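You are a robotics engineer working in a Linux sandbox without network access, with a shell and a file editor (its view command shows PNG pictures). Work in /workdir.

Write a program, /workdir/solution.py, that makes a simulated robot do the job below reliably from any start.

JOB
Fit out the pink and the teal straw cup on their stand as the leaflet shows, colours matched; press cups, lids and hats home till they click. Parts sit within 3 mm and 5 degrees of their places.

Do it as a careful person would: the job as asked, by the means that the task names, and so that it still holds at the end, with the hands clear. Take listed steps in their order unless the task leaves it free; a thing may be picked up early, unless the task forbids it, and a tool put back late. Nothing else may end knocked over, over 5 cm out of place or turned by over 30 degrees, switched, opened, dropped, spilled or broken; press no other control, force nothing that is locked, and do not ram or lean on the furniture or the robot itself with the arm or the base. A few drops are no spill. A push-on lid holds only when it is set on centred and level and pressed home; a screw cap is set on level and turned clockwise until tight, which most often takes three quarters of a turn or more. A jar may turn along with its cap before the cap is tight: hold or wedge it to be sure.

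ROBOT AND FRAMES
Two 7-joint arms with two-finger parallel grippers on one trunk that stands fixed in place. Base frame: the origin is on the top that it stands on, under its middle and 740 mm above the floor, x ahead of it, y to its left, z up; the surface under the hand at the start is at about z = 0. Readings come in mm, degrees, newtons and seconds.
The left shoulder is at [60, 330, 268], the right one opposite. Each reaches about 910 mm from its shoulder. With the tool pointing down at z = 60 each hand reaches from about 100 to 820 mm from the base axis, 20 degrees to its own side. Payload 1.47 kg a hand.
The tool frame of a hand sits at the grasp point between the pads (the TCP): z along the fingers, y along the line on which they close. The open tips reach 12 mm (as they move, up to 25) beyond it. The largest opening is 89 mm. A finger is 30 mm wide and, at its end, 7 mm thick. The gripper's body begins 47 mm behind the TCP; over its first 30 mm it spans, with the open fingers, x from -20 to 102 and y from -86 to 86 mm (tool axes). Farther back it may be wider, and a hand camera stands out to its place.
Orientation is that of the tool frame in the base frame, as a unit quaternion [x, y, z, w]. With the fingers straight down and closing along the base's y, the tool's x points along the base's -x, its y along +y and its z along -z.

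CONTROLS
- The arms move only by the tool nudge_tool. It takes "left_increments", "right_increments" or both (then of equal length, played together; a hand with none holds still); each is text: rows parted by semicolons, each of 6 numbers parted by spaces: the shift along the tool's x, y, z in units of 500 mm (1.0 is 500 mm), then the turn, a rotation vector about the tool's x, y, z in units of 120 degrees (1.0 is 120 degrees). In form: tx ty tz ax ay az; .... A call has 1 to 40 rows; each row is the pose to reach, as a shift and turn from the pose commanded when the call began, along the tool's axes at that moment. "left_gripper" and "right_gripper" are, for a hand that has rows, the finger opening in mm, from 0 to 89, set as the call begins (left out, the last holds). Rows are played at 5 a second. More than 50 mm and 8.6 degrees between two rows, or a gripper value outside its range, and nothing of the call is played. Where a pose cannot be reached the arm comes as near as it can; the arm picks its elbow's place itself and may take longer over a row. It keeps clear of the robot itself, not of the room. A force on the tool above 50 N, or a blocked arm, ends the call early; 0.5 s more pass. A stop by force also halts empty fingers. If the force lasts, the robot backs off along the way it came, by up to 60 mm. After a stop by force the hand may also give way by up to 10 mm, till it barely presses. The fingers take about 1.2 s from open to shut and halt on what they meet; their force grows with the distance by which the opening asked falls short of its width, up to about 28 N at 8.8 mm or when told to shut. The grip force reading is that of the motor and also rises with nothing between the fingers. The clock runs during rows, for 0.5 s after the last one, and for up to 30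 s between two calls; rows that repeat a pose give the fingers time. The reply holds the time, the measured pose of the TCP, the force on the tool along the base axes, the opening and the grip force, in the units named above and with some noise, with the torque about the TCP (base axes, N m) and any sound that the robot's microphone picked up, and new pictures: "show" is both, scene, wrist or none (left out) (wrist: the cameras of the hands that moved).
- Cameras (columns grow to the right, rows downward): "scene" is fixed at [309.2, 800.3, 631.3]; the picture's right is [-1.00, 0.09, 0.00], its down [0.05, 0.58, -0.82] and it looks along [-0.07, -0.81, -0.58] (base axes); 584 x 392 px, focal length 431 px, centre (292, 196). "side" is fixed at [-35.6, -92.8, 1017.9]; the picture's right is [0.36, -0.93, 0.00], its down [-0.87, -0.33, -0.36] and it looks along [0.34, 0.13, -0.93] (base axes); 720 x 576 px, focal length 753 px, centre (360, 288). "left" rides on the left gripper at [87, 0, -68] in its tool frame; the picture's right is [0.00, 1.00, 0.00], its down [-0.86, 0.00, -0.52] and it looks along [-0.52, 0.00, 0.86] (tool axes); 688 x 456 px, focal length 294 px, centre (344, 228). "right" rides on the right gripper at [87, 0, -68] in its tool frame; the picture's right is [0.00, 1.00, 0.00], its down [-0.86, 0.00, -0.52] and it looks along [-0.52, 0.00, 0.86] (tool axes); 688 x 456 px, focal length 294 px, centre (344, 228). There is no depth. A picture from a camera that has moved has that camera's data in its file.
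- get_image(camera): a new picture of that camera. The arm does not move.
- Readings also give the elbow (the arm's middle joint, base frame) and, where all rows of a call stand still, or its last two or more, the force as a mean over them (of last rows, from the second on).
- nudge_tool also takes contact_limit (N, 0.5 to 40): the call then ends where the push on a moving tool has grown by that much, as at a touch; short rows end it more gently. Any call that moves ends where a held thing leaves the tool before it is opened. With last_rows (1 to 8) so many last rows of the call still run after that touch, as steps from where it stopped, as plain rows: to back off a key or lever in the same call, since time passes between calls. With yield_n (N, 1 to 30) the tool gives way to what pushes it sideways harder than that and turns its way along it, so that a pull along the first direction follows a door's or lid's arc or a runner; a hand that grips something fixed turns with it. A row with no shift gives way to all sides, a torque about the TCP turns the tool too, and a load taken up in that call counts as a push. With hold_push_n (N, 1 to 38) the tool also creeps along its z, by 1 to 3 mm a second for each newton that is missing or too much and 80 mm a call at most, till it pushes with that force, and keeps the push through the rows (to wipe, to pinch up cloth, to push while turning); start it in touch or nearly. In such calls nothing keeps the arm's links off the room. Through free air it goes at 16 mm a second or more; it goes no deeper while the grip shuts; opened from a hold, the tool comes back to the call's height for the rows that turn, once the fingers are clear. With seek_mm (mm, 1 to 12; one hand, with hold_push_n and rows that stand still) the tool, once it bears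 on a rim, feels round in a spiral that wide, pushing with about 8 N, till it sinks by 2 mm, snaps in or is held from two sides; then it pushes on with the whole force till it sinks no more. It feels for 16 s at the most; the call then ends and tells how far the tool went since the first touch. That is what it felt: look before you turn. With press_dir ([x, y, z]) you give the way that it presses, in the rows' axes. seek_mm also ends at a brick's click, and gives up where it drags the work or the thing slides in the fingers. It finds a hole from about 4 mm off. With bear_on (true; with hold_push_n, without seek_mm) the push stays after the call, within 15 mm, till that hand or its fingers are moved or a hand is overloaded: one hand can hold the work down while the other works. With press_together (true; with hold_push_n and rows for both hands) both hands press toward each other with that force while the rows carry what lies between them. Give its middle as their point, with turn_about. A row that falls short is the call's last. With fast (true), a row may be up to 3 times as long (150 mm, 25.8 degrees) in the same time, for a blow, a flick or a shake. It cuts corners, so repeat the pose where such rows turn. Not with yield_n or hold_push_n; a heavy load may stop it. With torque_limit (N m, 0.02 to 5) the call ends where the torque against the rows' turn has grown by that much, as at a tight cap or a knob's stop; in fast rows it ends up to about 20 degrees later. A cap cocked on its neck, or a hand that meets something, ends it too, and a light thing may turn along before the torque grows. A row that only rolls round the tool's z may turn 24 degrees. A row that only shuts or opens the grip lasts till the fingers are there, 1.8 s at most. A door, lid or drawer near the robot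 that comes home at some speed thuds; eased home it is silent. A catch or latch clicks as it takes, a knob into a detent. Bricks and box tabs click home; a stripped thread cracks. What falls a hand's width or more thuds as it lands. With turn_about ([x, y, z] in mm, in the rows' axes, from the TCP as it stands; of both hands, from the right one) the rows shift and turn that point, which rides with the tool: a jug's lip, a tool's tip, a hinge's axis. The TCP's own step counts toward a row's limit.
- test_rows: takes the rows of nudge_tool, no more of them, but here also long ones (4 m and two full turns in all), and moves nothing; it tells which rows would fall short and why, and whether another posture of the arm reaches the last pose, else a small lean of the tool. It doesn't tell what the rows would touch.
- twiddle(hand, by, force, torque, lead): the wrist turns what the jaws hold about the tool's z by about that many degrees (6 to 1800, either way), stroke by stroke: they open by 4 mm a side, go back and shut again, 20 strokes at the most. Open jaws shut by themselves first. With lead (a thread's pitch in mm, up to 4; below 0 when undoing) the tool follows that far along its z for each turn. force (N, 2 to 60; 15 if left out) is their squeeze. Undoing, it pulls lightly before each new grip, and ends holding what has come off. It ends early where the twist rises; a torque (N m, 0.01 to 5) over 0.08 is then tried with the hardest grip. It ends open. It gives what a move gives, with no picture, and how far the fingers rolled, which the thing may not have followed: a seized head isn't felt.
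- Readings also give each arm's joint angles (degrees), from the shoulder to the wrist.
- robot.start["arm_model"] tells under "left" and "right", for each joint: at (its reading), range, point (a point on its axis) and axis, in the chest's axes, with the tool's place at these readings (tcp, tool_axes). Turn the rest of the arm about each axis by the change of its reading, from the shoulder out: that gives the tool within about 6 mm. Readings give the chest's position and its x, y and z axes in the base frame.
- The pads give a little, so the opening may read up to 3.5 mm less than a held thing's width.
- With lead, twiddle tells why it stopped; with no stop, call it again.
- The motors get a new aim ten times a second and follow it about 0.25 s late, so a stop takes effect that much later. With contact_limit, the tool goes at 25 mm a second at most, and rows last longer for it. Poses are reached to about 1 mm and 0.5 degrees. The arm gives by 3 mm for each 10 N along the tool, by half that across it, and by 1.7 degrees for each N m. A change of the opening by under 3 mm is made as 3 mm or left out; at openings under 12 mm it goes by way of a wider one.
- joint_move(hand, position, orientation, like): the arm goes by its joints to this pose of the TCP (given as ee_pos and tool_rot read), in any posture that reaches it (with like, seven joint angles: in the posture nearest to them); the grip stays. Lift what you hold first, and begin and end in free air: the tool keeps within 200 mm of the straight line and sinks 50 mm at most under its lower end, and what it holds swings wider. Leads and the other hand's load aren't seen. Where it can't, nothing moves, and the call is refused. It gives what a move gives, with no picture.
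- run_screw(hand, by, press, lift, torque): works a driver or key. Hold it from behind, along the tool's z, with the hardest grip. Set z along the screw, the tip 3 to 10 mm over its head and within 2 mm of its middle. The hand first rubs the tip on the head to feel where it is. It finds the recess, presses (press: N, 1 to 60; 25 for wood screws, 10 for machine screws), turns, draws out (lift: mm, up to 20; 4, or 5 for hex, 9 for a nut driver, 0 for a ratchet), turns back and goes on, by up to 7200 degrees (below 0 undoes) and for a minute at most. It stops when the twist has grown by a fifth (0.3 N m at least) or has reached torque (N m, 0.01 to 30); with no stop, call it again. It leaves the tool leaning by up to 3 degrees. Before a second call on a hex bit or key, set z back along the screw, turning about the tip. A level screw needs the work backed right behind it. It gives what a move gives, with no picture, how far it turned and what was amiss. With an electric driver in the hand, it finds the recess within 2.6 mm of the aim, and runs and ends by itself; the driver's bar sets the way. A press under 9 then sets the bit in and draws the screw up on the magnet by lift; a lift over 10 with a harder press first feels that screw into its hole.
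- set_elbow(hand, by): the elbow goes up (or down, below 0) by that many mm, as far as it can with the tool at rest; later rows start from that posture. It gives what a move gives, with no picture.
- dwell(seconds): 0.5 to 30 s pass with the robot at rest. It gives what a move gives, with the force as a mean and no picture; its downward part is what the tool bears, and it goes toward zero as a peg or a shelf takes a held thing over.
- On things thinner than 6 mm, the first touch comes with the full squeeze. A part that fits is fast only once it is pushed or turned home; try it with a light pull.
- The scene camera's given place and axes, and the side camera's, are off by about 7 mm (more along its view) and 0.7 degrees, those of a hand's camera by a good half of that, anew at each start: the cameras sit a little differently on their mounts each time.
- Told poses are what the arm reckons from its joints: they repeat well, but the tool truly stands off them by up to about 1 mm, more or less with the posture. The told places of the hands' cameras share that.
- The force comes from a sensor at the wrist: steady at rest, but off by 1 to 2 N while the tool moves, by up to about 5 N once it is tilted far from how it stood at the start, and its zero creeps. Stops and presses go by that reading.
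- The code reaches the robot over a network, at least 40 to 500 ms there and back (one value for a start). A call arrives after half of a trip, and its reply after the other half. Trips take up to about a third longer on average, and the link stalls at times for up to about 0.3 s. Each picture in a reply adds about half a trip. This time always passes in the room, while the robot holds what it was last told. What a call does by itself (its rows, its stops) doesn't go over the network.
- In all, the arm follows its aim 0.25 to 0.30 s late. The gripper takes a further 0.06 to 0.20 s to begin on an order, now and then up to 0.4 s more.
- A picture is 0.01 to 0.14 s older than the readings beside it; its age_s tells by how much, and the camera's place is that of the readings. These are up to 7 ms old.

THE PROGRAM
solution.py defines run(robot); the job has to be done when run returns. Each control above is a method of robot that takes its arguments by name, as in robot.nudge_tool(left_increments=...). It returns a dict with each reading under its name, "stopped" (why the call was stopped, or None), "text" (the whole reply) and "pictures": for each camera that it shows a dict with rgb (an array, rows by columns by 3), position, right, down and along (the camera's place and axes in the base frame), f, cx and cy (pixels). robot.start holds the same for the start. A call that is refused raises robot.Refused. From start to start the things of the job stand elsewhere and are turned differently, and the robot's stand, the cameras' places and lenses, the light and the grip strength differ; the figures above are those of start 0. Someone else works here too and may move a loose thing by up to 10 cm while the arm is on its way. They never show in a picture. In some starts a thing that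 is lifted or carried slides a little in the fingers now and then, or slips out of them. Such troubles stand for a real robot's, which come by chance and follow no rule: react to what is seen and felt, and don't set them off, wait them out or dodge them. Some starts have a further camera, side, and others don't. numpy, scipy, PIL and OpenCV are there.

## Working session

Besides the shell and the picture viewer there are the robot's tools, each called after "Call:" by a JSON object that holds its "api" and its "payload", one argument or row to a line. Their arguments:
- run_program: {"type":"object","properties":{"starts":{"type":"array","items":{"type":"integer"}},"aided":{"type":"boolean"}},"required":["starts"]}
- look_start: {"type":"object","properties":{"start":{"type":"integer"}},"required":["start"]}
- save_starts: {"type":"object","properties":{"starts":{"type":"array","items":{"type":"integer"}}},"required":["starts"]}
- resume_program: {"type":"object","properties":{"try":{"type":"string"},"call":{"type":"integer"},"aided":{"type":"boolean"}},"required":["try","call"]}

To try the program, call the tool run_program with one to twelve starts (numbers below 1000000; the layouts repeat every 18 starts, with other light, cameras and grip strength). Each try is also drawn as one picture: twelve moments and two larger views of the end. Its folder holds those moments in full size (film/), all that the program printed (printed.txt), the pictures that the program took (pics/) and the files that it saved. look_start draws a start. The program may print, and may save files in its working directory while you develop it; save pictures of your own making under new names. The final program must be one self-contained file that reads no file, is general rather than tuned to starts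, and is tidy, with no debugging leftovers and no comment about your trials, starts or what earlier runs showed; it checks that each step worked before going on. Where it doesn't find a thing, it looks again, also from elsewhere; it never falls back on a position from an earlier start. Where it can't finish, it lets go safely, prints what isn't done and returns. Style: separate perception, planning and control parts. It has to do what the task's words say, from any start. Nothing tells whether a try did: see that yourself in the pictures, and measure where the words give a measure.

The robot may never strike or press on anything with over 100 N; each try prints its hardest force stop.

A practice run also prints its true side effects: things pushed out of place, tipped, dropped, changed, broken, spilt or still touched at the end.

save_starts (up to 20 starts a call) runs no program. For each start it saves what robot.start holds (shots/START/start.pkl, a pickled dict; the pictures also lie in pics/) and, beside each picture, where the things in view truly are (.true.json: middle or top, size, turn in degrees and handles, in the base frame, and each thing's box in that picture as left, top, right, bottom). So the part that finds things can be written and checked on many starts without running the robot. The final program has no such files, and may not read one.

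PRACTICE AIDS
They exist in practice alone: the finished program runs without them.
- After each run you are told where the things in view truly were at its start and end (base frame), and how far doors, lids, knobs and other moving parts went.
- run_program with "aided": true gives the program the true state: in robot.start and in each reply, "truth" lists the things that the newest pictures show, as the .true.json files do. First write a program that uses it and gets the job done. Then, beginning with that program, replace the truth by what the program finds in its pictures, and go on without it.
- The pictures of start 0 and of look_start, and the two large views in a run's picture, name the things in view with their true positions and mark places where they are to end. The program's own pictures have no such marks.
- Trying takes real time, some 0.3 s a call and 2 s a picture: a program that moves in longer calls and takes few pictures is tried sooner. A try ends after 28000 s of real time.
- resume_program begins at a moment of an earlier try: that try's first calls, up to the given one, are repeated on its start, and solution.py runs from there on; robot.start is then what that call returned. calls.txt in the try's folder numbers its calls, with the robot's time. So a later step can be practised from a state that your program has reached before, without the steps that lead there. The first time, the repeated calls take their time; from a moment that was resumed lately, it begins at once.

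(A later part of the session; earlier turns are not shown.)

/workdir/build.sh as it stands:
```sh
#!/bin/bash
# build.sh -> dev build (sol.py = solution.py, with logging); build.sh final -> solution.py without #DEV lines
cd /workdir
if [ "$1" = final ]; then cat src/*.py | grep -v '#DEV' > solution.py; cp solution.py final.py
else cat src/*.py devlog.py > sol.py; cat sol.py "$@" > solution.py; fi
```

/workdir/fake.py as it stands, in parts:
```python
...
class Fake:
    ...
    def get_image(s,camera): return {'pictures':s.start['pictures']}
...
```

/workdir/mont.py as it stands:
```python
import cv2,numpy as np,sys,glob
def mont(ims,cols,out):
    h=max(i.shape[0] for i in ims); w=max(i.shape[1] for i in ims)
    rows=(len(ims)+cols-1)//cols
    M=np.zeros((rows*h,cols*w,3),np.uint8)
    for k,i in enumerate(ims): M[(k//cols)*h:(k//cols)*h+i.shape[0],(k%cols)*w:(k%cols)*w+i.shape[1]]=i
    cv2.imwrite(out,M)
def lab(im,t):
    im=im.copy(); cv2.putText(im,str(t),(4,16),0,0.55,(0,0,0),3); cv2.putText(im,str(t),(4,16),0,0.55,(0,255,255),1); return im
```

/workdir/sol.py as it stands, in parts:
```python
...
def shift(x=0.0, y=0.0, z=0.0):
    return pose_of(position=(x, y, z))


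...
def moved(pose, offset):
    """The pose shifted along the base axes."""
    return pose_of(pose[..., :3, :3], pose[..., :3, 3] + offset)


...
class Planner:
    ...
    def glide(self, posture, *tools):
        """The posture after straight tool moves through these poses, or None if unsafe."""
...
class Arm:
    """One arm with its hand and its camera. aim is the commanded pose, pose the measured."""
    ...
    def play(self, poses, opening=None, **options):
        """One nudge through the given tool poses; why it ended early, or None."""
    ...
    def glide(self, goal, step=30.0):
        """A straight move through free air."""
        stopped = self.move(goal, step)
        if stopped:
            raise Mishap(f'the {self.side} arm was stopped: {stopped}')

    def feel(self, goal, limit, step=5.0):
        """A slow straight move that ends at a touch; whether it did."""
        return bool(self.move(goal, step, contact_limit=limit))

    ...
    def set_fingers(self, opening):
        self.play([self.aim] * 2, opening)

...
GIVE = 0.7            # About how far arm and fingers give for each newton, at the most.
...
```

```bash
cd /workdir; cat > xa.py <<'E'

def run(robot):
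    a = Arm(robot, 'right')
    def lid(tag):
        r = robot.get_image(camera='right')
        print(tag, a.pose[:3,3], a.width, a.force, a.clicked, [(t['centre'][2], t['tilt']) for t in r['truth'] if t['name'] in ('pink cup lid','pink glitter cup', 'pink cup boot')][:3])
    lid('start')
    a.set_fingers(66)
    hold = moved(a.aim, -Z * 12)
    a.glide(moved(a.aim, Z * 25), 12)
    a.set_fingers(30)
    top = a.aim
    for step, f in [(1,2),(4,5),(5,3),(5,4),(5,5),(5,6),(5,8),(5,10),(5,12),(5,15)]:
        a.feel(top @ shift(z=24), f, step); lid(f'touch {step} {f}')
        if a.clicked: break
        a.glide(top)
    a.clicked = False
    a.play([a.aim] * 20, hold_push_n=25); lid('hold')
    a.aim = a.pose
    a.glide(top); lid('up')
    a.set_fingers(70); a.glide(hold, 10); a.set_fingers(46); lid('grip')
    a.glide(moved(a.aim, Z * 8), 2); lid('pulled')
    a.glide(hold, 2); lid('back')
    a.feel(a.aim @ shift(z=GIVE*14), 14, 2); lid('pushed')
    a.set_fingers(70); a.glide(top); lid('end')
E
./build.sh xa.py
```

```text
(no output)
```

Call:
{"api": "resume_program", "payload": {
  "try": "023_start141",
  "call": 329,
  "aided": true
}}

```text
start 141: the program ran to its end; ended at 680 s after 29 calls; force stops 0; side effects: none; picture: runs/027_start141/film.png
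truly, at the start (base frame, mm): white cup stand middle [336.0, 60.0, 13.0], turned -177.0 degrees; pink cup boot middle [231.0, -74.0, 21.0], turned -12.0 degrees; pink handle ring middle [413.0, -120.0, 40.0], turned -90.0 degrees; pink straw middle [418.0, -260.0, 91.0], turned -90.0 degrees; snowflake charm middle [238.0, -170.0, 21.0], turned -90.0 degrees; teal cup boot middle [231.0, 279.0, 21.0], turned -53.0 degrees; teal handle ring middle [419.0, 328.0, 40.0], turned -91.0 degrees; teal straw middle [426.0, 467.0, 91.0], turned -91.0 degrees; snowflake charm middle [245.0, 380.0, 21.0], turned -91.0 degrees; pink glitter cup middle [360.0, -234.0, 35.0], turned 68.0 degrees; pink cup lid middle [315.0, -96.0, 17.0], turned 82.0 degrees; pink straw hat middle [315.0, -34.0, 7.0], turned 134.0 degrees; teal glitter cup middle [364.0, 457.0, 35.0], turned 160.0 degrees; teal cup lid middle [329.0, 349.0, 17.0], turned -91.0 degrees; teal straw hat middle [219.0, 431.0, 15.0], turned 160.0 degrees; leaflet middle [589.0, 148.0, 133.0], turned -89.0 degrees
truly, at the end (base frame, mm): white cup stand middle [336.0, 60.0, 13.0], turned -177.0 degrees; pink cup boot middle [404.0, 63.0, 29.0], turned 36.0 degrees; pink handle ring middle [405.0, 62.0, 100.0], turned 2.0 degrees; snowflake charm middle [238.0, -170.0, 21.0], turned -90.0 degrees; teal cup boot middle [269.0, 56.0, 29.0], turned -65.0 degrees; teal handle ring middle [269.0, 56.0, 100.0], turned -177.0 degrees; teal straw middle [426.0, 467.0, 91.0], turned -91.0 degrees; snowflake charm middle [245.0, 380.0, 21.0], turned -91.0 degrees; pink glitter cup middle [404.0, 63.0, 78.0], turned 29.0 degrees; pink cup lid middle [405.0, 63.0, 138.0], turned 101.0 degrees; pink straw hat middle [315.0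, -34.0, 7.0], turned 134.0 degrees; teal glitter cup middle [269.0, 56.0, 78.0], turned 46.0 degrees; teal cup lid middle [329.0, 349.0, 17.0], turned -91.0 degrees; teal straw hat middle [219.0, 431.0, 15.0], turned 160.0 degrees; leaflet middle [589.0, 148.0, 133.0], turned -89.0 degrees; pink parts board middle [328.0, -170.0, 32.0], turned -90.0 degrees
start [403.8  62.9 169.1] 56.3 [0.1 0.6 0. ] False [(29.0, 0), (78.0, 0), (149.0, 2)]
touch 1 2 [404.5  63.5 171.9] 29.7 [-0.4  0.4  1.3] False [(29.0, 0), (78.0, 0), (138.0, 0)]
touch 4 5 [404.5  63.1 171.9] 29.7 [-0.7 -0.3  4.6] False [(29.0, 0), (78.0, 0), (137.0, 0)]
touch 5 3 [404.3  63.3 171.9] 29.7 [-0.3  0.4  1.5] True [(29.0, 0), (78.0, 0), (138.0, 0)]
hold [405.4  65.3 171.7] 30.8 [-5.4 -4.6 25. ] False [(29.0, 1), (77.0, 1), (137.0, 1)]
up [402.6  60.8 179.3] 29.7 [-0.2  0.2  0.3] False [(29.0, 0), (78.0, 0), (138.0, 0)]
grip [403.2  60.4 143. ] 58.1 [-0.4  1.3  1.6] False [(29.0, 1), (78.0, 1), (138.0, 1)]
pulled [403.1  61.  150.1] 58.1 [-0.1  1.   0.1] False [(29.0, 1), (78.0, 1), (138.0, 1)]
back [403.6  60.9 143. ] 58.1 [-0.2  0.7  1.2] False [(29.0, 1), (78.0, 1), (138.0, 1)]
pushed [404.   61.8 142.5] 58.1 [0.  1.1 1.5] False [(29.0, 0), (78.0, 0), (138.0, 0)]
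end [402.8  60.3 188.3] 70.0 [0.  0.2 0.3] False [(29.0, 0), (78.0, 0), (138.0, 0)]
```

```bash
cd /workdir; awk -F'[# ]' '$2>=445 && $2<=545' runs/023_start133/dev.txt | cut -c1-230; cat src/47_tracking.py
```

```text
#445 === GRASP <strawt [365.6, 418.6, 89.8] t0.1 h-0>  cost 2.4 w8 open26 lean 0/0 grip [0.0, 0.0, 157.9] cpu 282
#450 still <strawt [365.6, 418.6, 89.8] t0.1 h-0> <strawt [366.7, 419.3, 89.9] t0.2 h0> [0.86/77]
#450 still <charm [187.1, 329.5, 21.4] t0.1 h30> <charm [185.4, 328.7, 21.4] t0.1 h30> [0.75/175]
#452 still <strawt [366.7, 419.3, 89.9] t0.2 h0> <strawt [366.6, 419.4, 89.9] t0.3 h0> [0.87/75]
#452 still <strawt [366.6, 419.4, 89.9] t0.3 h0> <strawt [366.5, 419.5, 89.9] t0.3 h0> [0.87/151]
#461 TROUBLE Mishap('the left arm was stopped: stopped (left hand): the held thing left the tool; the commanded pose is now the measured one')
#490 still <stand [230.3, 38.1, 12.5] t0.0 h-161> <stand [230.6, 37.1, 12.3] t0.0 h-161> [0.71/1021]
#490 still <charm [185.4, 328.7, 21.4] t0.1 h30> <charm [186.8, 329.1, 21.4] t0.1 h30> [0.73/517]
#490 still <charm [201.5, -221.5, 21.1] t0.1 h31> <charm [200.8, -222.2, 21.1] t0.1 h31> [0.62/485]
#490 still <hatt [143.3, 406.0, 7.8] t105.8 h177> <hatt [142.8, 405.7, 7.7] t105.8 h178> [0.66/180]
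#490 still <hatp [239.1, -274.0, 14.5] t105.7 h174> <hatp [238.7, -275.3, 14.6] t107.6 h174> [0.64/146]
#490 search [('straw', 7)] <strawt [380.5, 116.2, 4.1] t90.6 h18>
#490 === GRASP <strawt [380.5, 116.2, 4.1] t90.6 h108>  cost 10.8 w8 open26 lean 1/90 grip [-138.2, -0.0, 23.8] cpu 295
#494 still <stand [230.6, 37.1, 12.3] t0.0 h-161> <stand [229.7, 37.9, 12.3] t0.0 h-161> [0.72/512]
#494 still <strawt [380.5, 116.2, 4.1] t90.6 h108> <strawt [379.6, 117.6, 3.9] t90.6 h107> [0.92/121]
#497 still <strawt [379.6, 117.6, 3.9] t90.6 h107> <strawt [379.6, 118.1, 3.9] t90.6 h107> [0.91/134]
#497 still <strawt [379.6, 118.1, 3.9] t90.6 h107> <strawt [379.6, 118.0, 3.8] t90.7 h108> [0.92/255]
#508 held [0.73, 0.04, -0.54, 0.2, -0.17, 0.01] [0.52/54] true [167.0, 13.0, 247.0] t0 y-166.0
#508 no way: no clear route
#508 no way: no clear route
#508 no way: no clear route
#508 no way: no clear route
#508 no way: no clear route
#510 held [-0.14, 0.0, -0.11, -0.04, -0.02, 0.01] [0.52/54] true [167.0, 13.0, 247.0] t0 y-166.0
#510 lineup <strawt [167.7, 13.1, 245.7] t0.2 h140> true [167.0, 13.0, 247.0] t0 y-166.0 [0.55/53] [0.00/0] [0.90/6] <lidt [170.5, 14.8, 136.8] t0.0 h-101> true [168.0, 15.0, 136.0] t0 y171.0
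#513 felt -1.0
#517 result <strawt [172.6, 11.0, 114.6] t1.3 h140> true [167.0, 15.0, 113.0] t2 y-161.0 off [3.83, -2.56, 1.47, -1.13, 0.74, -0.0] [0.70/47]
#517 TROUBLE Mishap('the straw does not sit right')
#520 === GRASP <strawt [172.6, 11.0, 114.6] t1.3 h-0>  cost 2.5 w8 open26 lean 1/0 grip [0.0, 0.0, 164.6] cpu 312
#524 still <stand [229.7, 37.9, 12.5] t0.0 h-161> <stand [231.0, 36.3, 12.5] t0.0 h-160> [0.70/346]
#524 still <strawt [172.6, 11.0, 114.6] t1.3 h-0> <strawt [169.0, 12.8, 114.6] t1.4 h-0> [0.54/49]
#526 still <strawt [169.0, 12.8, 114.6] t1.4 h-0> <strawt [169.0, 12.7, 114.6] t1.5 h-0> [0.53/49]
#526 still <strawt [169.0, 12.7, 114.6] t1.5 h-0> <strawt [168.8, 12.6, 114.6] t1.6 h-0> [0.54/100]
#536 held [-2.62, 2.65, -1.28, 0.78, 0.68, -0.01] [0.75/78] true [168.0, 16.0, 244.0] t1 y-154.0
#536 still <stand [231.0, 36.3, 12.5] t0.0 h-160> <stand [230.8, 36.6, 12.4] t0.0 h-161> [0.71/293]
#543 held [-0.02, 0.36, 0.33, 0.29, 0.32, -0.05] [0.83/187] true [168.0, 16.0, 244.0] t1 y-154.0
#543 lineup <strawt [168.2, 15.5, 244.9] t1.4 h5> true [168.0, 16.0, 244.0] t1 y-154.0 [0.82/186] [0.61/693] [0.63/425] <lidt [167.3, 15.0, 136.8] t0.2 h-101> true [167.0, 15.0, 136.0] t0 y171.0


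# =====================================================================================
# Perception: keeping track of things
# =====================================================================================

FIRM_SUPPORT, GOOD_SUPPORT = 0.3, 0.42
STRAW_PIVOT = Z * 110   # Where a fitted straw passes through the lid.


def steady(thing):
    """A thing that seems to rest nearly on an end or on its side does so exactly."""
    axis = thing.pose[:3, 2]
    for rest in (Z, -Z, unit(axis * [1, 1, 0])):
        if thing.name != 'straw' and degrees_between(axis, rest) < 3:
            thing.pose = aligned(thing.pose, rest, thing.shape.middle)


def resting_belief(thing):
    if thing.name in ('stand', 'board'):
        return belief(thing, 3, 0.3, 0.05, 2)
    upright = abs(thing.pose[2, 2]) > 0.999
    yaw = 0.1 if upright and not KINDS[thing.name].period else 6
    return belief(thing, 3, 0.3 if upright else 0.8, 0.15 if upright else 2, yaw,
                  pivot=thing.shape.middle)


def still_there(thing, views, things, least=FIRM_SUPPORT):
    """Whether the views show a thing about where it was, None if they cannot tell.
    If they show it well, its pose is brought up to date."""
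    views = views_of(thing.middle, views, 3)
    if not views:
        return None
    others, trial = [each for each in things if each is not thing], replace(thing)
    found = fit_widely(resting_belief(trial), reversals(trial), views, others)
    if found.refutes(GOOD_SUPPORT):
        trial = replace(thing)
        found = fit_widely(resting_belief(trial), ring_of(5), views, others)
    note('still', thing, trial, found)  #DEV
    if found.count < ENOUGH_EDGES:
        return None
    if found.support > FIRM_SUPPORT:
        thing.pose = trial.pose
    return not found.refutes(least)


def pad_contact(grip, pinch):
    """The point of a held part that lies between the middles of the pads."""
    middle = apply(inverse(grip @ pinch.frame), [Z * (tip_depth(pinch.width) - 12)])[0]
    return apply(pinch.frame, [Z * np.clip(middle[2], pinch.bottom, pinch.top)])[0]


def held_belief(part, tool, pinch):
    """The pads fix a held part across themselves; along them it may have slid and turned."""
    return belief(part, (2, 0.5), 2, (0.7, 3), 0.7, tool[:3, :3], pad_contact(part.grip, pinch),
                  spin=3 if KINDS[part.name].period else 0)


def follow_slide(part, tool, pinch, views, things):
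    """Finds a held part in the fingers, also if it has slid there; its fit."""
    others, trial = [each for each in things if each is not part], replace(part)
    pivot = tool @ shift(*apply(part.grip, [pad_contact(part.grip, pinch)])[0])
    lean = min(11, 400 / part.shape.reach)
    for leans in ((0,), (-lean, lean), lean * np.array([-4, -3, -2, 0, 2, 3, 4])):
        motions = [pivot @ shift(aside, 0, deeper) @ turn(Y, degrees) @ inverse(pivot)
                   for aside, deeper, degrees in product((-6, 0, 6), (-6, 0, 6, 12), leans)]
        found = fit_widely(held_belief(trial, tool, pinch), motions, views, others,
                           favour=1.04 if len(views) > 1 else 1.25)
        if found.support > 0.55:
            break
    note('held', _tw(part.pose, trial.pose), found, _true(trial))  #DEV
    if found.support > FIRM_SUPPORT:
        part.pose, part.grip = trial.pose, inverse(tool) @ trial.pose
    return found


def stack_beliefs(stack):
    """Beliefs in the things that carry the next part. stack maps names to the stand and to the
    parts fitted on one of its seats."""
    beliefs = [belief(stack['stand'], 1.5, 0.3, 0.05, 1)]
    column = [stack[name] for name in ('boot', 'cup', 'lid') if name in stack]
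    if column:
        beliefs.append(replace(belief(column[0], 1.5, 0.3, 0.1, 0.1), riders=column[1:]))
    if 'straw' in stack:
        upright = replace(stack['straw'], pose=aligned(stack['straw'].pose, Z, STRAW_PIVOT))
        beliefs.append(replace(belief(upright, 0.6, 0.3, 1.0, 0.1, pivot=STRAW_PIVOT),
                               thing=stack['straw']))
    return beliefs


def follow_stack(stack, views, things):
    """Finds the fitted parts again, which have some play, and aligns the views with them."""
    square_up(stack)
    for expected in stack_beliefs(stack)[1:]:
        fit_widely(expected, ring_of(2.2), views, things)
    fit(stack_beliefs(stack), views, things, keep_shifts=True)


def see_together(part, tool, pinch, stack, views, things):
    """Finds a held part and the stack under it; whether the views bear both out."""
    follow_stack(stack, views, things)
    follow_slide(part, tool, pinch, views, things)
    before = part.pose  #DEV
    fits = fit([held_belief(part, tool, pinch), *stack_beliefs(stack)], views, things, (3, 2, 1.5))
    note_lineup(part, before, stack, fits)  #DEV
    part.grip = inverse(tool) @ part.pose
    return not any(each.refutes(0.25) for each in fits)


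def find_fitted(part, views, things):
    """Finds a part near the place where it was fitted; its fit."""
    kind = KINDS[part.name]
    expected = belief(part, 1.5, 2, 0.8, 3 if kind.period else 0.1,
                      pivot=STRAW_PIVOT * (kind.name == 'straw'))
    return fit_widely(expected, [shift(z=3), shift(z=6), *ring_of(2), *ring_of(5, 8)], views, things)


def square_up(stack):
    """Puts the fitted parts at the heights, and on the axes, that their fits allow."""
    stand = stack['stand']
    stand.pose = shift(*stand.pose[:2, 3]) @ turn(Z, heading(stand.pose))
    for name, part in stack.items():
        kind = KINDS[name]
        if name in ('cup', 'lid'):
            part.pose = moved(part.pose, stack[kind.mate].pose[:3, 3] - part.pose[:3, 3])
        if name == 'straw':
            part.pose = moved(part.pose, stack['lid'].middle - apply(part.pose, [STRAW_PIVOT])[0])
        elif name != 'hat':
            part.pose = aligned(part.pose, Z)
        if kind.mate:
            part.pose = moved(part.pose, Z * (STAND_TOP + kind.seat - part.pose[2, 3]))
```

```bash
cd /workdir; cat src/30_world.py | sed -n 20,52p; cat src/50_planning.py
```

```text
@dataclass
class World:
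    """The things on the table, and the free room round them. Hands travel above
    safe_height, which clears whatever may stand there unseen."""
    things: list = field(default_factory=list)
    safe_height: float = 190.0
    right_wall: float = -485.0
    front_wall: float = 690.0
    shelf: tuple = (455.0, 650.0)

    def named(self, name):
        return [thing for thing in self.things if thing.name == name]

    def gaps(self, centres, radii=0.0, skip=()):
        """From spheres to the nearest thing or wall, up to FAR."""
        flat = centres.reshape(-1, 3)
        x, y, z = flat.T
        distances = np.minimum.reduce([
            z, y - self.right_wall, self.front_wall - x,
            np.maximum(self.shelf[0] - x, self.shelf[1] - z),
            np.broadcast_to(FAR + radii, centres.shape[:-1]).ravel()])
        for thing in self.things:
            if thing in skip or thing.grip is not None:
                continue
            corners = apply(thing.pose, thing.shape.corners)
            outside = np.maximum(corners.min(0) - flat, flat - corners.max(0))
            near = np.flatnonzero((outside < np.maximum(distances, 0)[:, None]).all(1))
            if len(near):
                distances[near] = np.minimum(distances[near], thing.distance(flat[near]))
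        return distances.reshape(centres.shape[:-1]) - radii


# =====================================================================================
# Planning
# =====================================================================================

SWIVELS = (0, 30, 60, -30)
DETOURS = np.array([(0, 0, 50), (0, 0, 110), (0, 0, 180), (-70, 0, 10), (-70, 0, 60), (80, 0, 60)])
RISKY = 20.0   # The cost of what will most likely fail.
JOINT_WEIGHTS = np.array([1.0, 1.0, 0.8, 0.8, 0.5, 0.5, 0.3])


class NoWay(Exception):
    """No safe motion was found for what was asked."""


@dataclass
class Way:
    """A posture up in free air, the tool pose straight under it, and the posture at the end."""
    posture: np.ndarray
    tool: np.ndarray
    last_posture: np.ndarray


def laden_spheres(opening, load=None):
    """Spheres round a hand and what it holds, in the tool frame."""
    spheres = hand_spheres(opening)
    spheres[-len(PALM_SPHERES):, 3] += 4
    if load is None:
        return spheres
    points = apply(load.grip, load.shape.surface(6.0))
    return np.vstack([spheres, np.c_[points, np.zeros(len(points))]])


def lowest(tools, spheres):
    return (apply(tools, spheres[:, :3])[..., 2] - spheres[:, 3]).min(-1)


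def camera_tool(eye, target, roll):
    """The tool pose that puts the hand's camera at the eye, looking at the target."""
    along = unit(np.subtract(target, eye))
    right = np.cross(along, Z) if along[2] > -0.9 else -Y + along * along[1]
    right = unit(right)
    camera = pose_of(np.array([right, np.cross(along, right), along]).T, eye)
    return camera @ turn(Z, roll) @ inverse(CAMERA_MOUNT)


class Planner:
    """Finds postures and routes that keep one arm, its hand and its load clear.
    It reckons with the given opening of the fingers, else with the present one."""

    def __init__(self, world, arm, other, opening=None):
        self.world, self.arm, self.other, self.opening = world, arm, other, opening
        self.random = np.random.default_rng(0)

    def hand_gaps(self, tools, spheres, skip=()):
        """The least distance from spheres in the tool frame to the things, for each tool pose."""
        return self.world.gaps(apply(tools, spheres[:, :3]), spheres[:, 3], skip).min(-1)

    def arm_gaps(self, postures):
        """The least distance from the arm to the things, the room and the rest of the robot."""
        chain = self.arm.chain
        links = chain.links(postures)
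        centres, radii = chain.sphere_centres(links), chain.spheres[:, 3]
        free = chain.owners >= 1
        gaps = self.world.gaps(centres[:, free], radii[free]).min(1)
        hand = coarse_hand(self.opening or self.arm.opening)
        centres = np.hstack([centres, apply(links[:, 7] @ chain.rest_tool, hand[:, :3])])
        radii, owners = np.r_[radii, hand[:, 3]], np.r_[chain.owners, np.full(len(hand), 7)]

        def least(moving, others, other_radii):
            apart = centres[:, moving, None] - others[..., None, :, :]
            apart = np.sqrt(np.einsum('...i,...i', apart, apart))
            return (apart - radii[moving, None] - other_radii).min((1, 2))

        fixed = np.vstack([MAST_SPHERES, self.other.room()])
        trunk, forearm = owners <= 3, owners == 4
        return np.min([gaps, least(owners >= 3, fixed[:, :3], fixed[:, 3]) - 10,
                       least(owners >= 6, centres[:, trunk], radii[trunk]),
                       least(owners >= 7, centres[:, forearm], radii[forearm])], axis=0)

    def postures(self, tools, near=None):
        """The best posture for each tool pose, and its cost, infinite where there is none."""
        near = self.arm.posture if near is None else near
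        options, valid = self.arm.chain.solutions(tools, SWIVELS)
        costs = np.full(valid.shape, np.inf)
        if valid.any():
            found = options[valid]
            gaps = self.arm_gaps(found)
            room = np.degrees(self.arm.chain.joint_room(found))
            straight_wrist = np.exp(-(np.degrees(found[:, 5]) / 16) ** 2)
            cost = (6 * np.exp(-gaps / 15) + 6 * np.exp(-room / 8) + 3 * straight_wrist
                    + 0.3 * np.abs(found - near) @ JOINT_WEIGHTS + 0.4 * np.abs(found[:, 4]))
            costs[valid] = np.where(gaps > 12, cost, np.inf)
        rows, best = np.arange(len(tools)), costs.argmin(1)
        return options[rows, best], costs[rows, best] + RISKY * self.crowding(tools)

    def crowding(self, tools):
        """How likely the robot is to refuse its hand this near to the foot of the arm."""
        hand = coarse_hand(self.opening or self.arm.opening)
        foot = FOOT_SPHERES[:, :3] + self.arm.chain.points[0] * [1, 1, 0]
        apart = np.linalg.norm(apply(tools, hand[:, :3])[:, :, None] - foot, axis=-1)
        return ramp((apart - hand[:, 3:] - FOOT_SPHERES[:, 3]).min((1, 2)), 10, -5)

    def glide(self, posture, *tools):
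        """The posture after straight tool moves through these poses, or None if unsafe."""
        chain, passed = self.arm.chain, [posture]
        for goal in tools:
            for tool in line_between(chain.tool(passed[-1])[0], goal, 25.0):
                reached, miss = chain.solve(passed[-1][None], tool[None], 6)
                if miss[0] > 0.5 or np.abs(reached[0] - passed[-1]).max() > np.radians(22):
                    return None
                passed.append(reached[0])
        passed = np.array(passed)
        if chain.joint_room(passed).min() < np.radians(3) or self.arm_gaps(passed).min() < 6:
            return None
        return passed[-1]

    def above(self, tool, spheres):
        """The pose over this one at which the hand may travel."""
        rise = max(0.0, self.world.safe_height + 25 - lowest(tool, spheres))
        return moved(tool, Z * rise)

    def way_down(self, posture, tools, spheres):
        """The way from the travelling height through these tool poses, or None. It ends in the
        given posture if that can be reached so, else it starts in the best one."""
        top = self.above(tools[0], spheres)
        gaps = self.hand_gaps(np.linspace(tools[0], top, 9), spheres)
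        if gaps.min() < min(gaps[0] - 1, 8):
            return None
        high = self.glide(posture, *tools[-2::-1], top)
        if high is None:
            (high,), (cost,) = self.postures(top[None])
            posture = self.glide(high, *tools) if np.isfinite(cost) else None
        return None if posture is None else Way(high, tools[0], posture)

    def viewpoints(self, tools, costs):
        """Yields ways to the best of these tool poses for taking a picture."""
        spheres = laden_spheres(self.arm.opening, self.arm.load)
        costs = np.where(self.hand_gaps(tools, spheres) > 20, costs, np.inf)
        order = np.argsort(costs)[:np.isfinite(costs).sum()]
        for first in range(0, min(len(order), 240), 60):
            batch = order[first:first + 60]
            postures, efforts = self.postures(tools[batch])
            totals = efforts + costs[batch] + 0.4 * np.abs(postures - self.arm.posture) @ JOINT_WEIGHTS
            for best in np.argsort(totals)[:min(6, np.isfinite(totals).sum())]:
                way = self.way_down(postures[best], [tools[batch[best]]], spheres)
                if way is not None:
                    yield way

    def overhead(self, eye, target):
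        rolls = np.arange(-60, 61, 15)
        nearby = [(0, 0, 0), (-25, 0, 0), (25, 0, 0), (0, -30, 0), (0, 30, 0), (0, 0, 40)]
        tools = np.vstack([camera_tool(np.add(eye, off), target, 180 + rolls) for off in nearby])
        return self.viewpoints(tools, np.add.outer(np.linalg.norm(nearby, axis=1) / 15,
                                                  np.abs(rolls) / 50).ravel())

    def sidelong(self, target, other_eye, skip):
        """Ways to look at a point from the side, unlike the view from the other eye."""
        azimuths, rises, distances = np.array(list(product(
            np.radians(np.arange(0, 360, 15)), np.radians([22, 34, 48]), (200, 245, 300)))).T
        ways = np.c_[np.cos(rises) * np.cos(azimuths), np.cos(rises) * np.sin(azimuths),
                     np.sin(rises)]
        sights = target + ways[:, None] * np.arange(45, 200, 12)[:, None]
        robot = self.other.spheres()
        gaps = np.minimum(self.world.gaps(sights, skip=skip).min(1),
                          (np.linalg.norm(sights[:, :, None] - robot[:, :3], axis=-1)
                           - robot[:, 3]).min((1, 2)))
        costs = 6 * np.exp(-np.maximum(gaps, -10) / 10) + (distances - 200) / 50 + rises
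        other_way = unit(other_eye - target)
        costs += 3 * (ways @ other_way) ** 4 + 3 * (unit(ways[:, :2]) @ unit(other_way[:2])) ** 4
        costs += 1.5 * (1 - ways[:, 1] * np.sign(self.arm.chain.points[0, 1]))
        rolls = np.array([0, 180, 135, 225, 90, 270])
        tools = np.vstack([camera_tool(target + way * distance, target, rolls)
                           for way, distance in zip(ways, distances)])
        return self.viewpoints(tools, np.add.outer(costs, [0, 0, 0.3, 0.3, 0.5, 0.5]).ravel())

    def gaps(self, postures):
        tools = self.arm.chain.tool(postures)
        spheres = laden_spheres(self.arm.opening, self.arm.load)
        return np.min([self.arm_gaps(postures), self.hand_gaps(tools, spheres),
                       lowest(tools, spheres) - self.world.safe_height], axis=0)

    def route(self, goal):
        """Postures to pass through, by joint moves, from the present one to the goal."""
        chain, ends = self.arm.chain, np.array([self.arm.posture, goal])
        end_gaps = self.gaps(ends)
        nodes, needs = list(ends), list(np.minimum(end_gaps - 2, 20))
        direct = np.linspace(*ends, 3)
        offered = np.vstack([chain.solve(direct, moved(chain.tool(direct), detour), 12)[0]
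                             for detour in DETOURS])
        seeds, blocked, free = offered, set(), set()
        for spread in (0, 10, 18, 28, 40):
            if spread:
                first, second = seeds[self.random.integers(len(seeds), size=(2, 90))]
                offered = (first + self.random.random((90, 1)) * (second - first)
                           + np.radians(spread) * self.random.normal(size=(90, 7)))
            usable = (chain.joint_room(offered) > np.radians(4)) & (self.gaps(offered) > 20)
            nodes += list(offered[usable][:25])
            needs += [18.0] * (len(nodes) - len(needs))
            path = self.search(np.array(nodes), needs, blocked, free)
            if path is not None:
                return [stop for a, b in zip(path, path[1:]) for stop in self.split(a, b)]
        raise NoWay('no clear route')

    def search(self, nodes, needs, blocked, free):
        """The shortest clear path from node 0 to node 1; edges are checked when wanted."""
        lengths = np.linalg.norm((nodes[:, None] - nodes) * JOINT_WEIGHTS, axis=-1) + 0.25
        for _ in range(60):
            for a, b in blocked:
                lengths[a, b] = lengths[b, a] = np.inf
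            before = csgraph.dijkstra(lengths, indices=1, return_predecessors=True)[1]
            if before[0] < 0:
                return None
            path = [0]
            while path[-1] != 1:
                path.append(before[path[-1]])
            for a, b in zip(path, path[1:]):
                if (a, b) not in free and not self.edge_clear(nodes[[a, b]], needs[a], needs[b]):
                    blocked.add((a, b))
                    break
                free.add((a, b))
            else:
                return nodes[path]
        return None

    def edge_clear(self, ends, need_first, need_last):
        count = int(np.abs(ends[1] - ends[0]) @ (600, 600, 450, 450, 280, 280, 130) / 16) + 3
        travel = np.linspace(0, 1, count)
        needs = np.min([need_first + 0.6 * np.arange(count), np.full(count, 18.0),
                        need_last + 0.6 * np.arange(count)[::-1]], axis=0)
        postures = ends[0] + travel[:, None] * (ends[1] - ends[0])
        coarse = slice(2, None, 5)
        return ((self.gaps(postures[coarse]) >= needs[coarse]).all()
                and (self.gaps(postures) >= needs).all())

    def split(self, start, end):
        """Cuts a joint move into pieces over which the tool stays near a straight line."""
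        places = self.arm.chain.tool(np.linspace(start, end, 9))[:, :3, 3]
        bulge = np.linalg.norm(places - np.linspace(places[0], places[-1], 9), axis=1).max()
        sink = min(places[0, 2], places[-1, 2]) - places[:, 2].min()
        if bulge < 120 and sink < 30:
            return [end]
        middle = (start + end) / 2
        return self.split(start, middle) + self.split(middle, end)
```

```bash
cd /workdir; cat src/55_grasps.py; cat rp.py
```

```text
PITCHES = (0, *(sign * pitch for pitch in (8, 15, 22, *range(30, 151, 15)) for sign in (1, -1)))
PAD_HALF_WIDTH, PAD_LENGTH = 14.5, 36.0
STAND_OFF = 45.0      # From where the hand last looks at a part to where it shuts on it.
HOVER = 18.0          # From the mouth of a fit to where a part is lined up with it.
SLACKS = (3, 7, 12)   # How far over its place a part that does not click may be let go.
RELEASE = 9.0         # How far the fingers open to let go.


@dataclass
class Grasp:
    """How to take a part. hold is the tool's pose in the part's frame."""
    cost: float
    pinch: Pinch
    hold: np.ndarray
    opening: float
    posture: np.ndarray = None
    way: Way = None


@lru_cache(maxsize=500)
def pad_layouts(kind, pinch, pitch):
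    """Tool poses, pitched from the part's axis, that lay the pads on a pinch; their costs."""
    tip, span = tip_depth(pinch.width), pinch.top - pinch.bottom
    centres = np.linspace(pinch.bottom, pinch.top, 2 * int(np.ceil(span / 13)) + 1)[1::2]
    offsets = (0, -4, 4, -8, 8, -11, 11) if pitch and pinch.spread < 8 else (0,)
    tools = np.array([shift(z=centre) @ turn(Y, 180 + pitch) @ shift(-aside, 0, depth - tip)
                      for centre in centres for aside in offsets
                      for depth in (1, 2, 3, 4, 5.5, 7.5, 10, 14, 19)])
    lines = np.linspace(Z * pinch.bottom, Z * pinch.top, 41) + X * pinch.spread * np.array([[[-1]], [[1]]])
    x, _, z = np.moveaxis(apply(inverse(tools)[:, None], lines), -1, 0)
    within = np.minimum(PAD_HALF_WIDTH - np.abs(x), np.minimum(tip - z, z - tip + PAD_LENGTH)).min(1)
    length = (within > 0).mean(1) * span
    costs = 4 * np.maximum(1 - length / min(span, 24), 0) + 4 * np.exp(-within.max(1) / 2.5)
    if kind.name == 'cup' and pitch:
        middle = (lines[0, :, 2] * (within > 0)).sum(1) / np.maximum((within > 0).sum(1), 1)
        costs += np.abs(middle - kind.shape.middle[2]) / 20
    usable = length > 0.4 * min(span, 24)
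    return tools[usable], costs[usable] + pinch.cost


def makeshift_pinches(part):
    """Level pinches on a part as it lies, wherever its two outermost points face each other."""
    points, pinches = apply(part.pose, part.shape.edges.point), []
    for facing in turn(Z, np.arange(0, 180, 15)):
        seen = apply(inverse(facing), points)
        ends = np.array([seen[side > side.max() - 0.3].mean(0) for side in (-seen[:, 1], seen[:, 1])])
        aside, width, _ = np.abs(ends[1] - ends[0])
        frame = inverse(part.pose) @ facing @ shift(*ends.mean(0)[:2], ends[:, 2].min())
        if width < FULL_OPENING - 12 and aside < min(width / 2, 15):
            pinches.append(Pinch(width, -1, 1, (0, 180), frame, 4 * aside / width, aside / 2, True))
    return pinches


def tightness(gaps, least):
    """The cost of coming so near to something."""
    return np.where(gaps > least, 2.5 * np.exp(-np.maximum(gaps - least, 0) / 1.5), np.inf)


def awkwardness(tools):
    """A leaning tool is worse than an upright one, above all with one finger the lower."""
    return (degrees_between(tools[:, :3, 2], -Z) / 70) ** 2 + 6 * tools[:, 2, 1] ** 2


class GraspPlanner:
    """Finds how one arm can take a part by one pinch and bring it to one of its goals without
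    letting go. The part has to come down onto the goal from entry above it."""

    def __init__(self, planner, part, pinch, goals, entry):
        self.part, self.pinch, self.goals, self.entry = part, pinch, goals, entry
        self.kind = KINDS[part.name]
        self.openings = np.minimum(pinch.width + np.array([18, 12, 7]), FULL_OPENING)
        self.planner = Planner(planner.world, planner.arm, planner.other, self.openings[0])
        self.all_round = not (self.kind.period or pinch.makeshift)
        self.slacks = [slack for slack in SLACKS
                       if not entry or (slack <= entry / 3 and not self.kind.purchase)]

    def offers(self, pitch, shunned):
        """For each azimuth at this pitch the best grasp, the cheapest first."""
        layouts, layout_costs = pad_layouts(self.kind, self.pinch, pitch)
        frames = self.pinch.frame @ turn(Z, self.pinch.azimuths)
        offers, place_costs = [], None
        for frame in frames[(self.part.pose @ frames @ layouts[0])[:, 2, 2] < 0.1]:
            holds = frame @ layouts
            costs, openings = self.pick_costs(holds)
            if not np.isfinite(costs).any():
                continue
            if place_costs is None or not self.all_round:
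                place_costs = self.place_costs(self.squared(holds))[0].min(0)
            costs += layout_costs + place_costs + abs(pitch) / 45
            costs += sum(4 * (np.linalg.norm(holds[0, :3, :3] - other.hold[:3, :3]) < 0.6)
                         for other in shunned)
            best = costs.argmin()
            if np.isfinite(costs[best]):
                offers.append(Grasp(costs[best], self.pinch, holds[best], openings[best]))
        if offers:
            tools = self.part.pose @ np.array([offer.hold for offer in offers])
            postures, efforts = self.planner.postures(tools)
            for offer, posture, effort in zip(offers, postures, efforts + awkwardness(tools)):
                offer.posture, offer.cost = posture, offer.cost + effort
        return sorted(offers, key=lambda offer: offer.cost)

    def squared(self, holds):
        """Holds on a round part, turned about its axis till they close along its y."""
        if not self.all_round:
            return holds
        return turn(Z, np.degrees(np.arctan2(holds[..., 0, 1], holds[..., 1, 1]))) @ holds

    def own_gaps(self, holds, spheres):
        """The least distance from spheres on the tool to the part itself."""
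        centres = apply(holds, spheres[:, :3])
        distances = self.part.shape.distance(centres.reshape(-1, 3)).reshape(centres.shape[:-1])
        return (distances - spheres[:, 3]).min(-1)

    def pick_costs(self, holds):
        """For each hold the cost of reaching it where the part lies, and the opening to use."""
        planner, tools, skip = self.planner, self.part.pose @ holds, (self.part,)
        palm = np.vstack([PALM_SPHERES, (0, 0, -52, 5)])
        costs = np.where(self.own_gaps(holds, palm) > 8, 0.0, np.inf)
        costs += tightness(planner.hand_gaps(tools, laden_spheres(self.pinch.width), skip), 0.6)
        eyes = (tools @ shift(z=-STAND_OFF) @ CAMERA_MOUNT)[:, :3, 3]
        sights = np.linspace(self.part.middle, eyes, 12)[1:]
        costs += 2 * (planner.world.gaps(sights, skip=skip).min(0) < 1)
        usable = np.flatnonzero(np.isfinite(costs))
        options = np.full((3, len(holds)), np.inf)
        for option, opening, narrowness in zip(options, self.openings, (0, 0.4, 1.5)):
            if len(usable):
                spheres = np.vstack([carried(shift(z=-back), laden_spheres(opening))
                                     for back in (0, STAND_OFF)])
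                gaps = np.minimum(planner.hand_gaps(tools[usable], spheres, skip),
                                  self.own_gaps(holds[usable], spheres))
                option[usable] = narrowness + tightness(gaps, 1.5)
        return costs + options.min(0), self.openings[options.argmin(0)]

    def place_costs(self, holds, least=1.0):
        """The cost of letting go at each goal with each hold, and a posture for each goal."""
        tools, width = self.goals[:, None] @ holds, self.pinch.width
        spheres = np.vstack([laden_spheres(width), laden_spheres(width + RELEASE)])
        own_gaps = self.own_gaps(holds, laden_spheres(width + RELEASE))
        costs = np.inf
        for slack in (0, *self.slacks):
            gaps = self.planner.hand_gaps(moved(tools, Z * slack), spheres, (self.part,))
            costs = np.minimum(costs, 0.6 * slack + tightness(np.minimum(gaps, own_gaps), least))
            if np.isfinite(costs).all():
                break
        postures = np.zeros((len(self.goals), 7))
        usable = np.flatnonzero(np.isfinite(costs).any(1))
        if len(usable):
            samples = tools[usable, costs[usable].argmin(1)]
            postures[usable], efforts = self.planner.postures(samples)
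            costs[usable] += (efforts + awkwardness(samples))[:, None]
        return costs, postures

    def laden(self, hold):
        return laden_spheres(self.pinch.width, replace(self.part, grip=inverse(hold)))

    def deliveries(self, hold, least=1.0):
        """Yields ways down to over a goal with the part in this hold, the best first."""
        hold = self.squared(hold)
        costs, postures = self.place_costs(hold[None], least)
        for goal in np.argsort(costs[:, 0])[:min(6, np.isfinite(costs).sum())]:
            last = self.goals[goal] @ hold
            way = self.planner.way_down(
                postures[goal], [moved(last, Z * (self.entry + HOVER)), last], self.laden(hold))
            if way is not None:
                yield way

    def find_way(self, grasp):
        """Whether the arm can come to the part, lift it, and come down with it at a goal."""
        planner, tool, laden = self.planner, self.part.pose @ grasp.hold, self.laden(grasp.hold)
        grasp.way = planner.way_down(grasp.posture, [tool @ shift(z=-STAND_OFF), tool],
                                     laden_spheres(grasp.opening))
        if grasp.way is None:
            return False
        lift = line_between(tool, planner.above(tool, laden), 12.0)
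        gaps = planner.hand_gaps(np.array([tool, *lift]), laden, (self.part,))
        return (gaps.min() > min(gaps[0], 0) - 2
                and planner.glide(grasp.way.last_posture, lift[-1]) is not None
                and any(self.deliveries(grasp.hold)))


def best_grasp(planners, shunned):
    """The best grasp whose ways are free, if possible unlike the shunned ones; or None."""
    best, bound = None, np.inf
    groups = [(planner.pinch.cost + abs(pitch) / 45 + 3, planner, pitch)
              for planner, pitch in product(planners, PITCHES)]
    for least_cost, planner, pitch in sorted(groups, key=lambda group: group[0]):
        if least_cost > bound:
            break
        for grasp in planner.offers(pitch, shunned)[:5]:
            if grasp.cost < bound and planner.find_way(grasp):
                best, bound = grasp, grasp.cost
    return best


def turns_of(kind, pose):
    """The poses in which a part looks as it does in this one."""
    return pose @ turn(Z, np.arange(0, 360, kind.period or 15))


def place_of(kind, colour, stack):
    """Where a part belongs, going by where its mate is now."""
    stand, mate = stack['stand'].pose, stack[kind.mate].pose
    if kind.mate == 'stand':
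        return stand @ shift(SEAT_OFFSETS[colour], 0, STAND_TOP + kind.seat)
    place = mate @ shift(z=kind.seat - KINDS[kind.mate].seat)
    if kind.name == 'charm':
        top = mate @ shift(z=STRAW.high[2])
        place = shift(*(top[:2, 3] + place[:2, 3]) / 2, place[2, 3])
    return place @ turn(Z, heading(stand) - heading(place))


def upright_place(kind, stack):
    """Where a part belongs on the axis of a cup."""
    return shift(*stack['cup'].pose[:2, 3], STAND_TOP + kind.seat)


def pressing_tool(kind, place, poised=False):
    """The tool pose with the finger tips on a part's purchase, or poised clear above the part."""
    height = kind.shape.high[2] + 27 if poised else kind.purchase.height
    return place @ shift(z=height + tip_depth(kind.purchase.opening)) @ turn(Y, 180)


def nearest_turn(kind, place, pose):
    """Of the poses that are as good as place, the one that is turned least from pose."""
    yaw = heading(inverse(place) @ pose)
    return place @ turn(Z, yaw - (wrapped(yaw, kind.period) if kind.period else 0))


def free_spot(world, part, side):
    """The middle of a flat and empty patch of the table or a board, on an arm's side."""
    cell = 5.0
    x, y = np.meshgrid(np.arange(130, 520, cell), np.arange(-520, 520, cell), indexing='ij')
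    heights = np.array([4, 11, 16, 22, 40, 55, 90])
    points = np.stack(np.broadcast_arrays(x[..., None], y[..., None], heights), -1)
    filled = world.gaps(points, skip=(part,)) < 2.5
    clear = ~filled[..., 1:].any(-1)
    room = cell * sum(ndimage.distance_transform_edt(np.pad(clear & level, 1))[1:-1, 1:-1]
                      for level in (filled[..., 0], ~filled[..., 0]))
    merit = (np.minimum(room, part.shape.reach + 45)
             - 0.08 * np.hypot(x - 340, y - (250 if side == 'left' else -220)))
    best = np.unravel_index(merit.argmax(), merit.shape)
    return x[best], y[best], BOARD_TOP * filled[best][0]


def as_it_lies(world, part, side):
    """The poses on a free spot in which a part leans as it does now."""
    underside = apply(part.pose, part.shape.edges.point)[:, 2].min()
    return (shift(*free_spot(world, part, side)) @ turn(Z, np.arange(0, 360, 30))
            @ moved(part.pose, -np.r_[part.middle[:2], underside]))


def resting_places(world, part, side):
    """Yields sets of poses in which a part can be put down for a while, the handiest first."""
    kind = KINDS[part.name]
    if part.name == 'handles':
        for board in world.named('board'):
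            if board.colour == part.colour:
                yield board.pose @ shift(*board.shape.solids[1].centre[:2], 12) @ turn(
                    Z, np.arange(0, 360, 15))
        return
    spot = shift(*free_spot(world, part, side))
    for tilt in {'charm': (0,), 'straw': (90,), 'hat': (0, 106)}.get(part.name, (0, 90)):
        pose = level_y(rest_poses(kind, tilt, 0.0)[0])
        yield (np.vstack([spot @ turn(Z, np.arange(0, 360, 30)) @ pose @ roll
                          for roll in turn(Z, (0, 180))])
               if tilt else turns_of(kind, spot @ pose))
"""job state from a run's view record"""
from dv import *
from fake import Fake
import re
def job_at(run,call):
    d,R=run_views(run); lay=int(d.split('start')[-1])%18
    job=Job(Fake(lay,M)); c=max(k for k in R if k<=call); r=R[c]
    W=job.world; W.things=[Thing(n,BOARDS[c] if n=='board' else LEAFLET if n=='leaflet' else KINDS[n].shape,p,c,g) for n,c,p,g in r['things']]
    W.safe_height=125; job.stand=W.named('stand')[0]
    W.right_wall=min(-485,min(t.pose[1,3] for t in W.things if t.name=='board')-300)
    job.stacks={}
    for col in COLOURS:
        seat=apply(job.stand.pose,[[SEAT_OFFSETS[col],0,0]])[0]; job.stacks[col]={'stand':job.stand}
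        for k in PARTS:
            for t in W.named(k.name):
                if np.linalg.norm((t.pose[:3,3]-seat)[:2])<8 and t.grip is None: job.stacks[col][k.name]=t
    for line in open(d+'/replies.txt'):
        m=re.match(r"#(\d+) joint_move \{'hand': '(\w+)'.*\[([-\d., ]+)\]  \[",line)
        if m and int(m[1])<=call:
            job.robot.q[m[2]]=np.radians(np.array(m[3].split(','),float))
    for w in job.workers.values(): w.arm.read(job.robot.reply()); w.arm.aim=w.arm.pose
    return job
```

```bash
cd /workdir; ./build.sh; cat dv.py | head -40; cat fake.py | head -50; for s in 133:224 133:612 133:732 134:204 131:242 143:230 138:372; do awk -F'[# ]' -v c=${s#*:} '$2>=c-4 && $2<=c+8' runs/023_start${s%:*}/dev.txt | grep -E 'lineup|no way' | uniq -c | cut -c1-200; done
```

```text
"""dev helpers"""
import pickle,cv2,numpy as np,time
import sol as M
from sol import *
from mont import *
KN={'boot':'BOOT','cup':'CUP','ring':'HANDLES','lid':'LID','straw':'STRAW','charm':'CHARM','hat':'HAT','stand':'STAND'}
def load(path):
    st,log=pickle.load(open(path,'rb')); L={'left':Lens(),'right':Lens()}; V=[];T=[]
    for l in log:
        p=l[2]; C=pose_of(Rotation.from_matrix(np.array([p['right'],p['down'],p['along']]).T).as_matrix(),p['position'])
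        tool=l[4] if len(l)>4 else C@inverse(CAMERA_MOUNT)
        v=View(p,L[l[0]],tool,carried(tool,finger_spheres(l[1]))); v.raw=p['rgb']; v.side=l[0]; V.append(v)
        for t in l[3] or []:
            if not any(o['name']==t['name'] and np.linalg.norm(np.subtract(o['centre'],t['centre']))<30 for o in T): T.append(t)
    return st,V,T,L
def from_truth(t):
    k=t['name'].split()[-1]
    if k not in KN: return None
    sh=getattr(M,KN[k]); col=PINK if 'pink' in t['name'] else TEAL if 'teal' in t['name'] else None
    P=shift(*t['centre'])@turn(Z,t['yaw'])@turn(Y,t['tilt'])@shift(*-sh.middle)
    return Thing({'ring':'handles'}.get(k,k),sh,P,col)
def overlay(view,things,scene=None,box=None,zoom=4,edges=True,reach=2):
    im=cv2.cvtColor(view.raw if hasattr(view,'raw') else np.clip(view.rgb,0,255).astype(np.uint8),cv2.COLOR_RGB2BGR)
    if box is None: box=(0,0,im.shape[1],im.shape[0])
    x0,y0,x1,y1=[int(round(b)) for b in box]
    A=np.array([[zoom,0,-x0*zoom+(zoom-1)/2],[0,zoom,-y0*zoom+(zoom-1)/2]],float)
    out=cv2.warpAffine(im,A,(int((x1-x0)*zoom),int((y1-y0)*zoom)),flags=cv2.INTER_CUBIC)
    for t in things:
        c=contour_of(t,view,scene or things)
        if not len(c.points): continue
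        px=view.project(apply(t.pose,c.points))[0]; f,cl=find_edges(c,reach)
        for p,q,w in zip(px,f,cl):
            P=A@np.r_[p,1]; Q=A@np.r_[q,1]
            if edges and w>0.2: cv2.line(out,tuple((P*16).astype(int)),tuple((Q*16).astype(int)),(0,0,255),1,cv2.LINE_AA,4)
            cv2.circle(out,tuple((P*16).astype(int)),int(16*(0.9 if zoom>=2 else 0.5)),(0,255,255) if w>0.2 else (255,80,0),-1,cv2.LINE_AA,4)
    return out
def crop(view,t,scene,size=340,pad=1.15,**k):
    px=view.project(apply(t.pose,t.shape.edges.point))[0]; c=(px.min(0)+px.max(0))/2; r=max(int(np.ptp(px,axis=0).max()/2*pad),12)
    c=np.round(c); return overlay(view,[t],scene,(c[0]-r,c[1]-r,c[0]+r,c[1]+r),size/(2*r),**k)
def tw(a,b): return (twist_between(a,b)*[1,1,1,57.3,57.3,57.3]).round(2)
import pickle,numpy as np,sys,time
from scipy.spatial.transform import Rotation as Rot
class Fake:
    """kinematic stand-in"""
    class Refused(Exception): pass
    def __init__(s,i,M):
        s.M=M; s.start=pickle.load(open(f'shots/{i}/start.pkl','rb')); s.ch={h:M.Chain(s.start['arm_model'][h],s.start['chest position'],h) for h in('left','right')}
        s.q={h:s.ch[h].rest.copy() for h in s.ch}; s.w={h:88.7 for h in s.ch}; s.n=0
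    def reply(s):
        s.n+=1; o={'text':'','stopped':None,'time':s.n}
        for h in s.ch:
            T=s.ch[h].tool(s.q[h])[0]; o[h+'_ee_pos']=T[:3,3]; o[h+'_tool_rot']=Rot.from_matrix(T[:3,:3]).as_quat(); o[h+'_joint angles']=np.degrees(s.q[h]); o[h+'_contact_force']=[0,0,0]; o[h+'_gripper_width']=s.w[h]
        return o
    def joint_move(s,hand,position,orientation,like): s.q[hand]=np.radians(like); return s.reply()
    def dwell(s,seconds): return s.reply()
    def get_image(s,camera): return {'pictures':s.start['pictures']}
    def nudge_tool(s,**k):
        for h in s.ch:
            if h+'_increments' in k:
                T=s.ch[h].tool(s.q[h])[0]
                for row in k[h+'_increments'].split(';'):
                    r=np.array(row.split(),float); G=T@s.M.pose_of(Rot.from_rotvec(r[3:]*120,degrees=True).as_matrix(),r[:3]*500)
                    s.q[h]=s.ch[h].solve(s.q[h][None],G[None],10)[0][0]
                s.w[h]=k.get(h+'_gripper',s.w[h])
        return s.reply()
if __name__=='__main__':
    import solution as M
    for i in sys.argv[1:]:
        t=time.time(); M.run(Fake(int(i),M)); print('==',i,time.time()-t)
      3 #224 no way: no clear route
      1 #230 lineup <cupt [167.7, 14.8, 116.6] t0.4 h154> true [167.0, 15.0, 116.0] t0 y7.0 [0.63/173] [0.52/545] [0.55/324] <boott [168.3, 14.3, 29.3] t0.0 h50> true [168.0, 15.0, 29.0] t0 y-37.0
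      5 #612 no way: no clear route
      1 #614 lineup <charm [168.3, 15.8, 217.4] t0.4 h-41> true [169.0, 15.0, 217.0] t0 y-161.0 [0.76/274] [0.80/117] [0.59/243] [0.76/54] <strawt [166.9, 13.5, 113.4] t0.1 h5> true [167.0, 15.0, 113.
      5 #732 no way: no clear route
      1 #734 lineup <hatt [167.0, 14.3, 226.9] t2.1 h155> true [169.0, 13.0, 226.0] t3 y-46.0 [0.54/61] [0.99/13] [0.55/154] [0.86/35] <strawt [167.1, 14.7, 113.2] t0.6 h5> true [167.0, 15.0, 113.0] t
      5 #204 no way: no clear route
      1 #206 lineup <cupt [220.0, -14.4, 117.1] t0.9 h146> true [221.0, -14.0, 115.0] t0 y-23.0 [0.66/118] [0.53/220] [0.60/159] <boott [218.3, -13.3, 29.1] t0.4 h176> true [219.0, -13.0, 29.0] t0 y25
      4 #242 no way: no clear route
      1 #248 lineup <handlesp [380.4, 170.6, 136.6] t0.3 h-92> true [381.0, 170.0, 136.0] t0 y88.0 [0.60/479] [0.62/790] [0.55/605] <cupp [380.3, 170.5, 78.3] t0.4 h28> true [381.0, 170.0, 78.0] t0 y-
      2 #230 no way: no clear route
      1 #237 lineup <handlesp [404.5, 126.2, 136.9] t0.3 h-96> true [405.0, 126.0, 136.0] t0 y84.0 [0.57/486] [0.60/799] [0.58/603] <cupp [406.2, 125.9, 78.3] t0.3 h39> true [407.0, 126.0, 78.0] t0 y-
      2 #372 no way: no clear route
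      1 #377 lineup <lidt [338.5, -63.4, 163.1] t0.5 h165> true [339.0, -63.0, 162.0] t0 y170.0 [0.47/250] [0.69/558] [0.56/411] <cupt [338.6, -63.3, 78.4] t0.4 h-135> true [339.0, -63.0, 78.0] t0 y54
```

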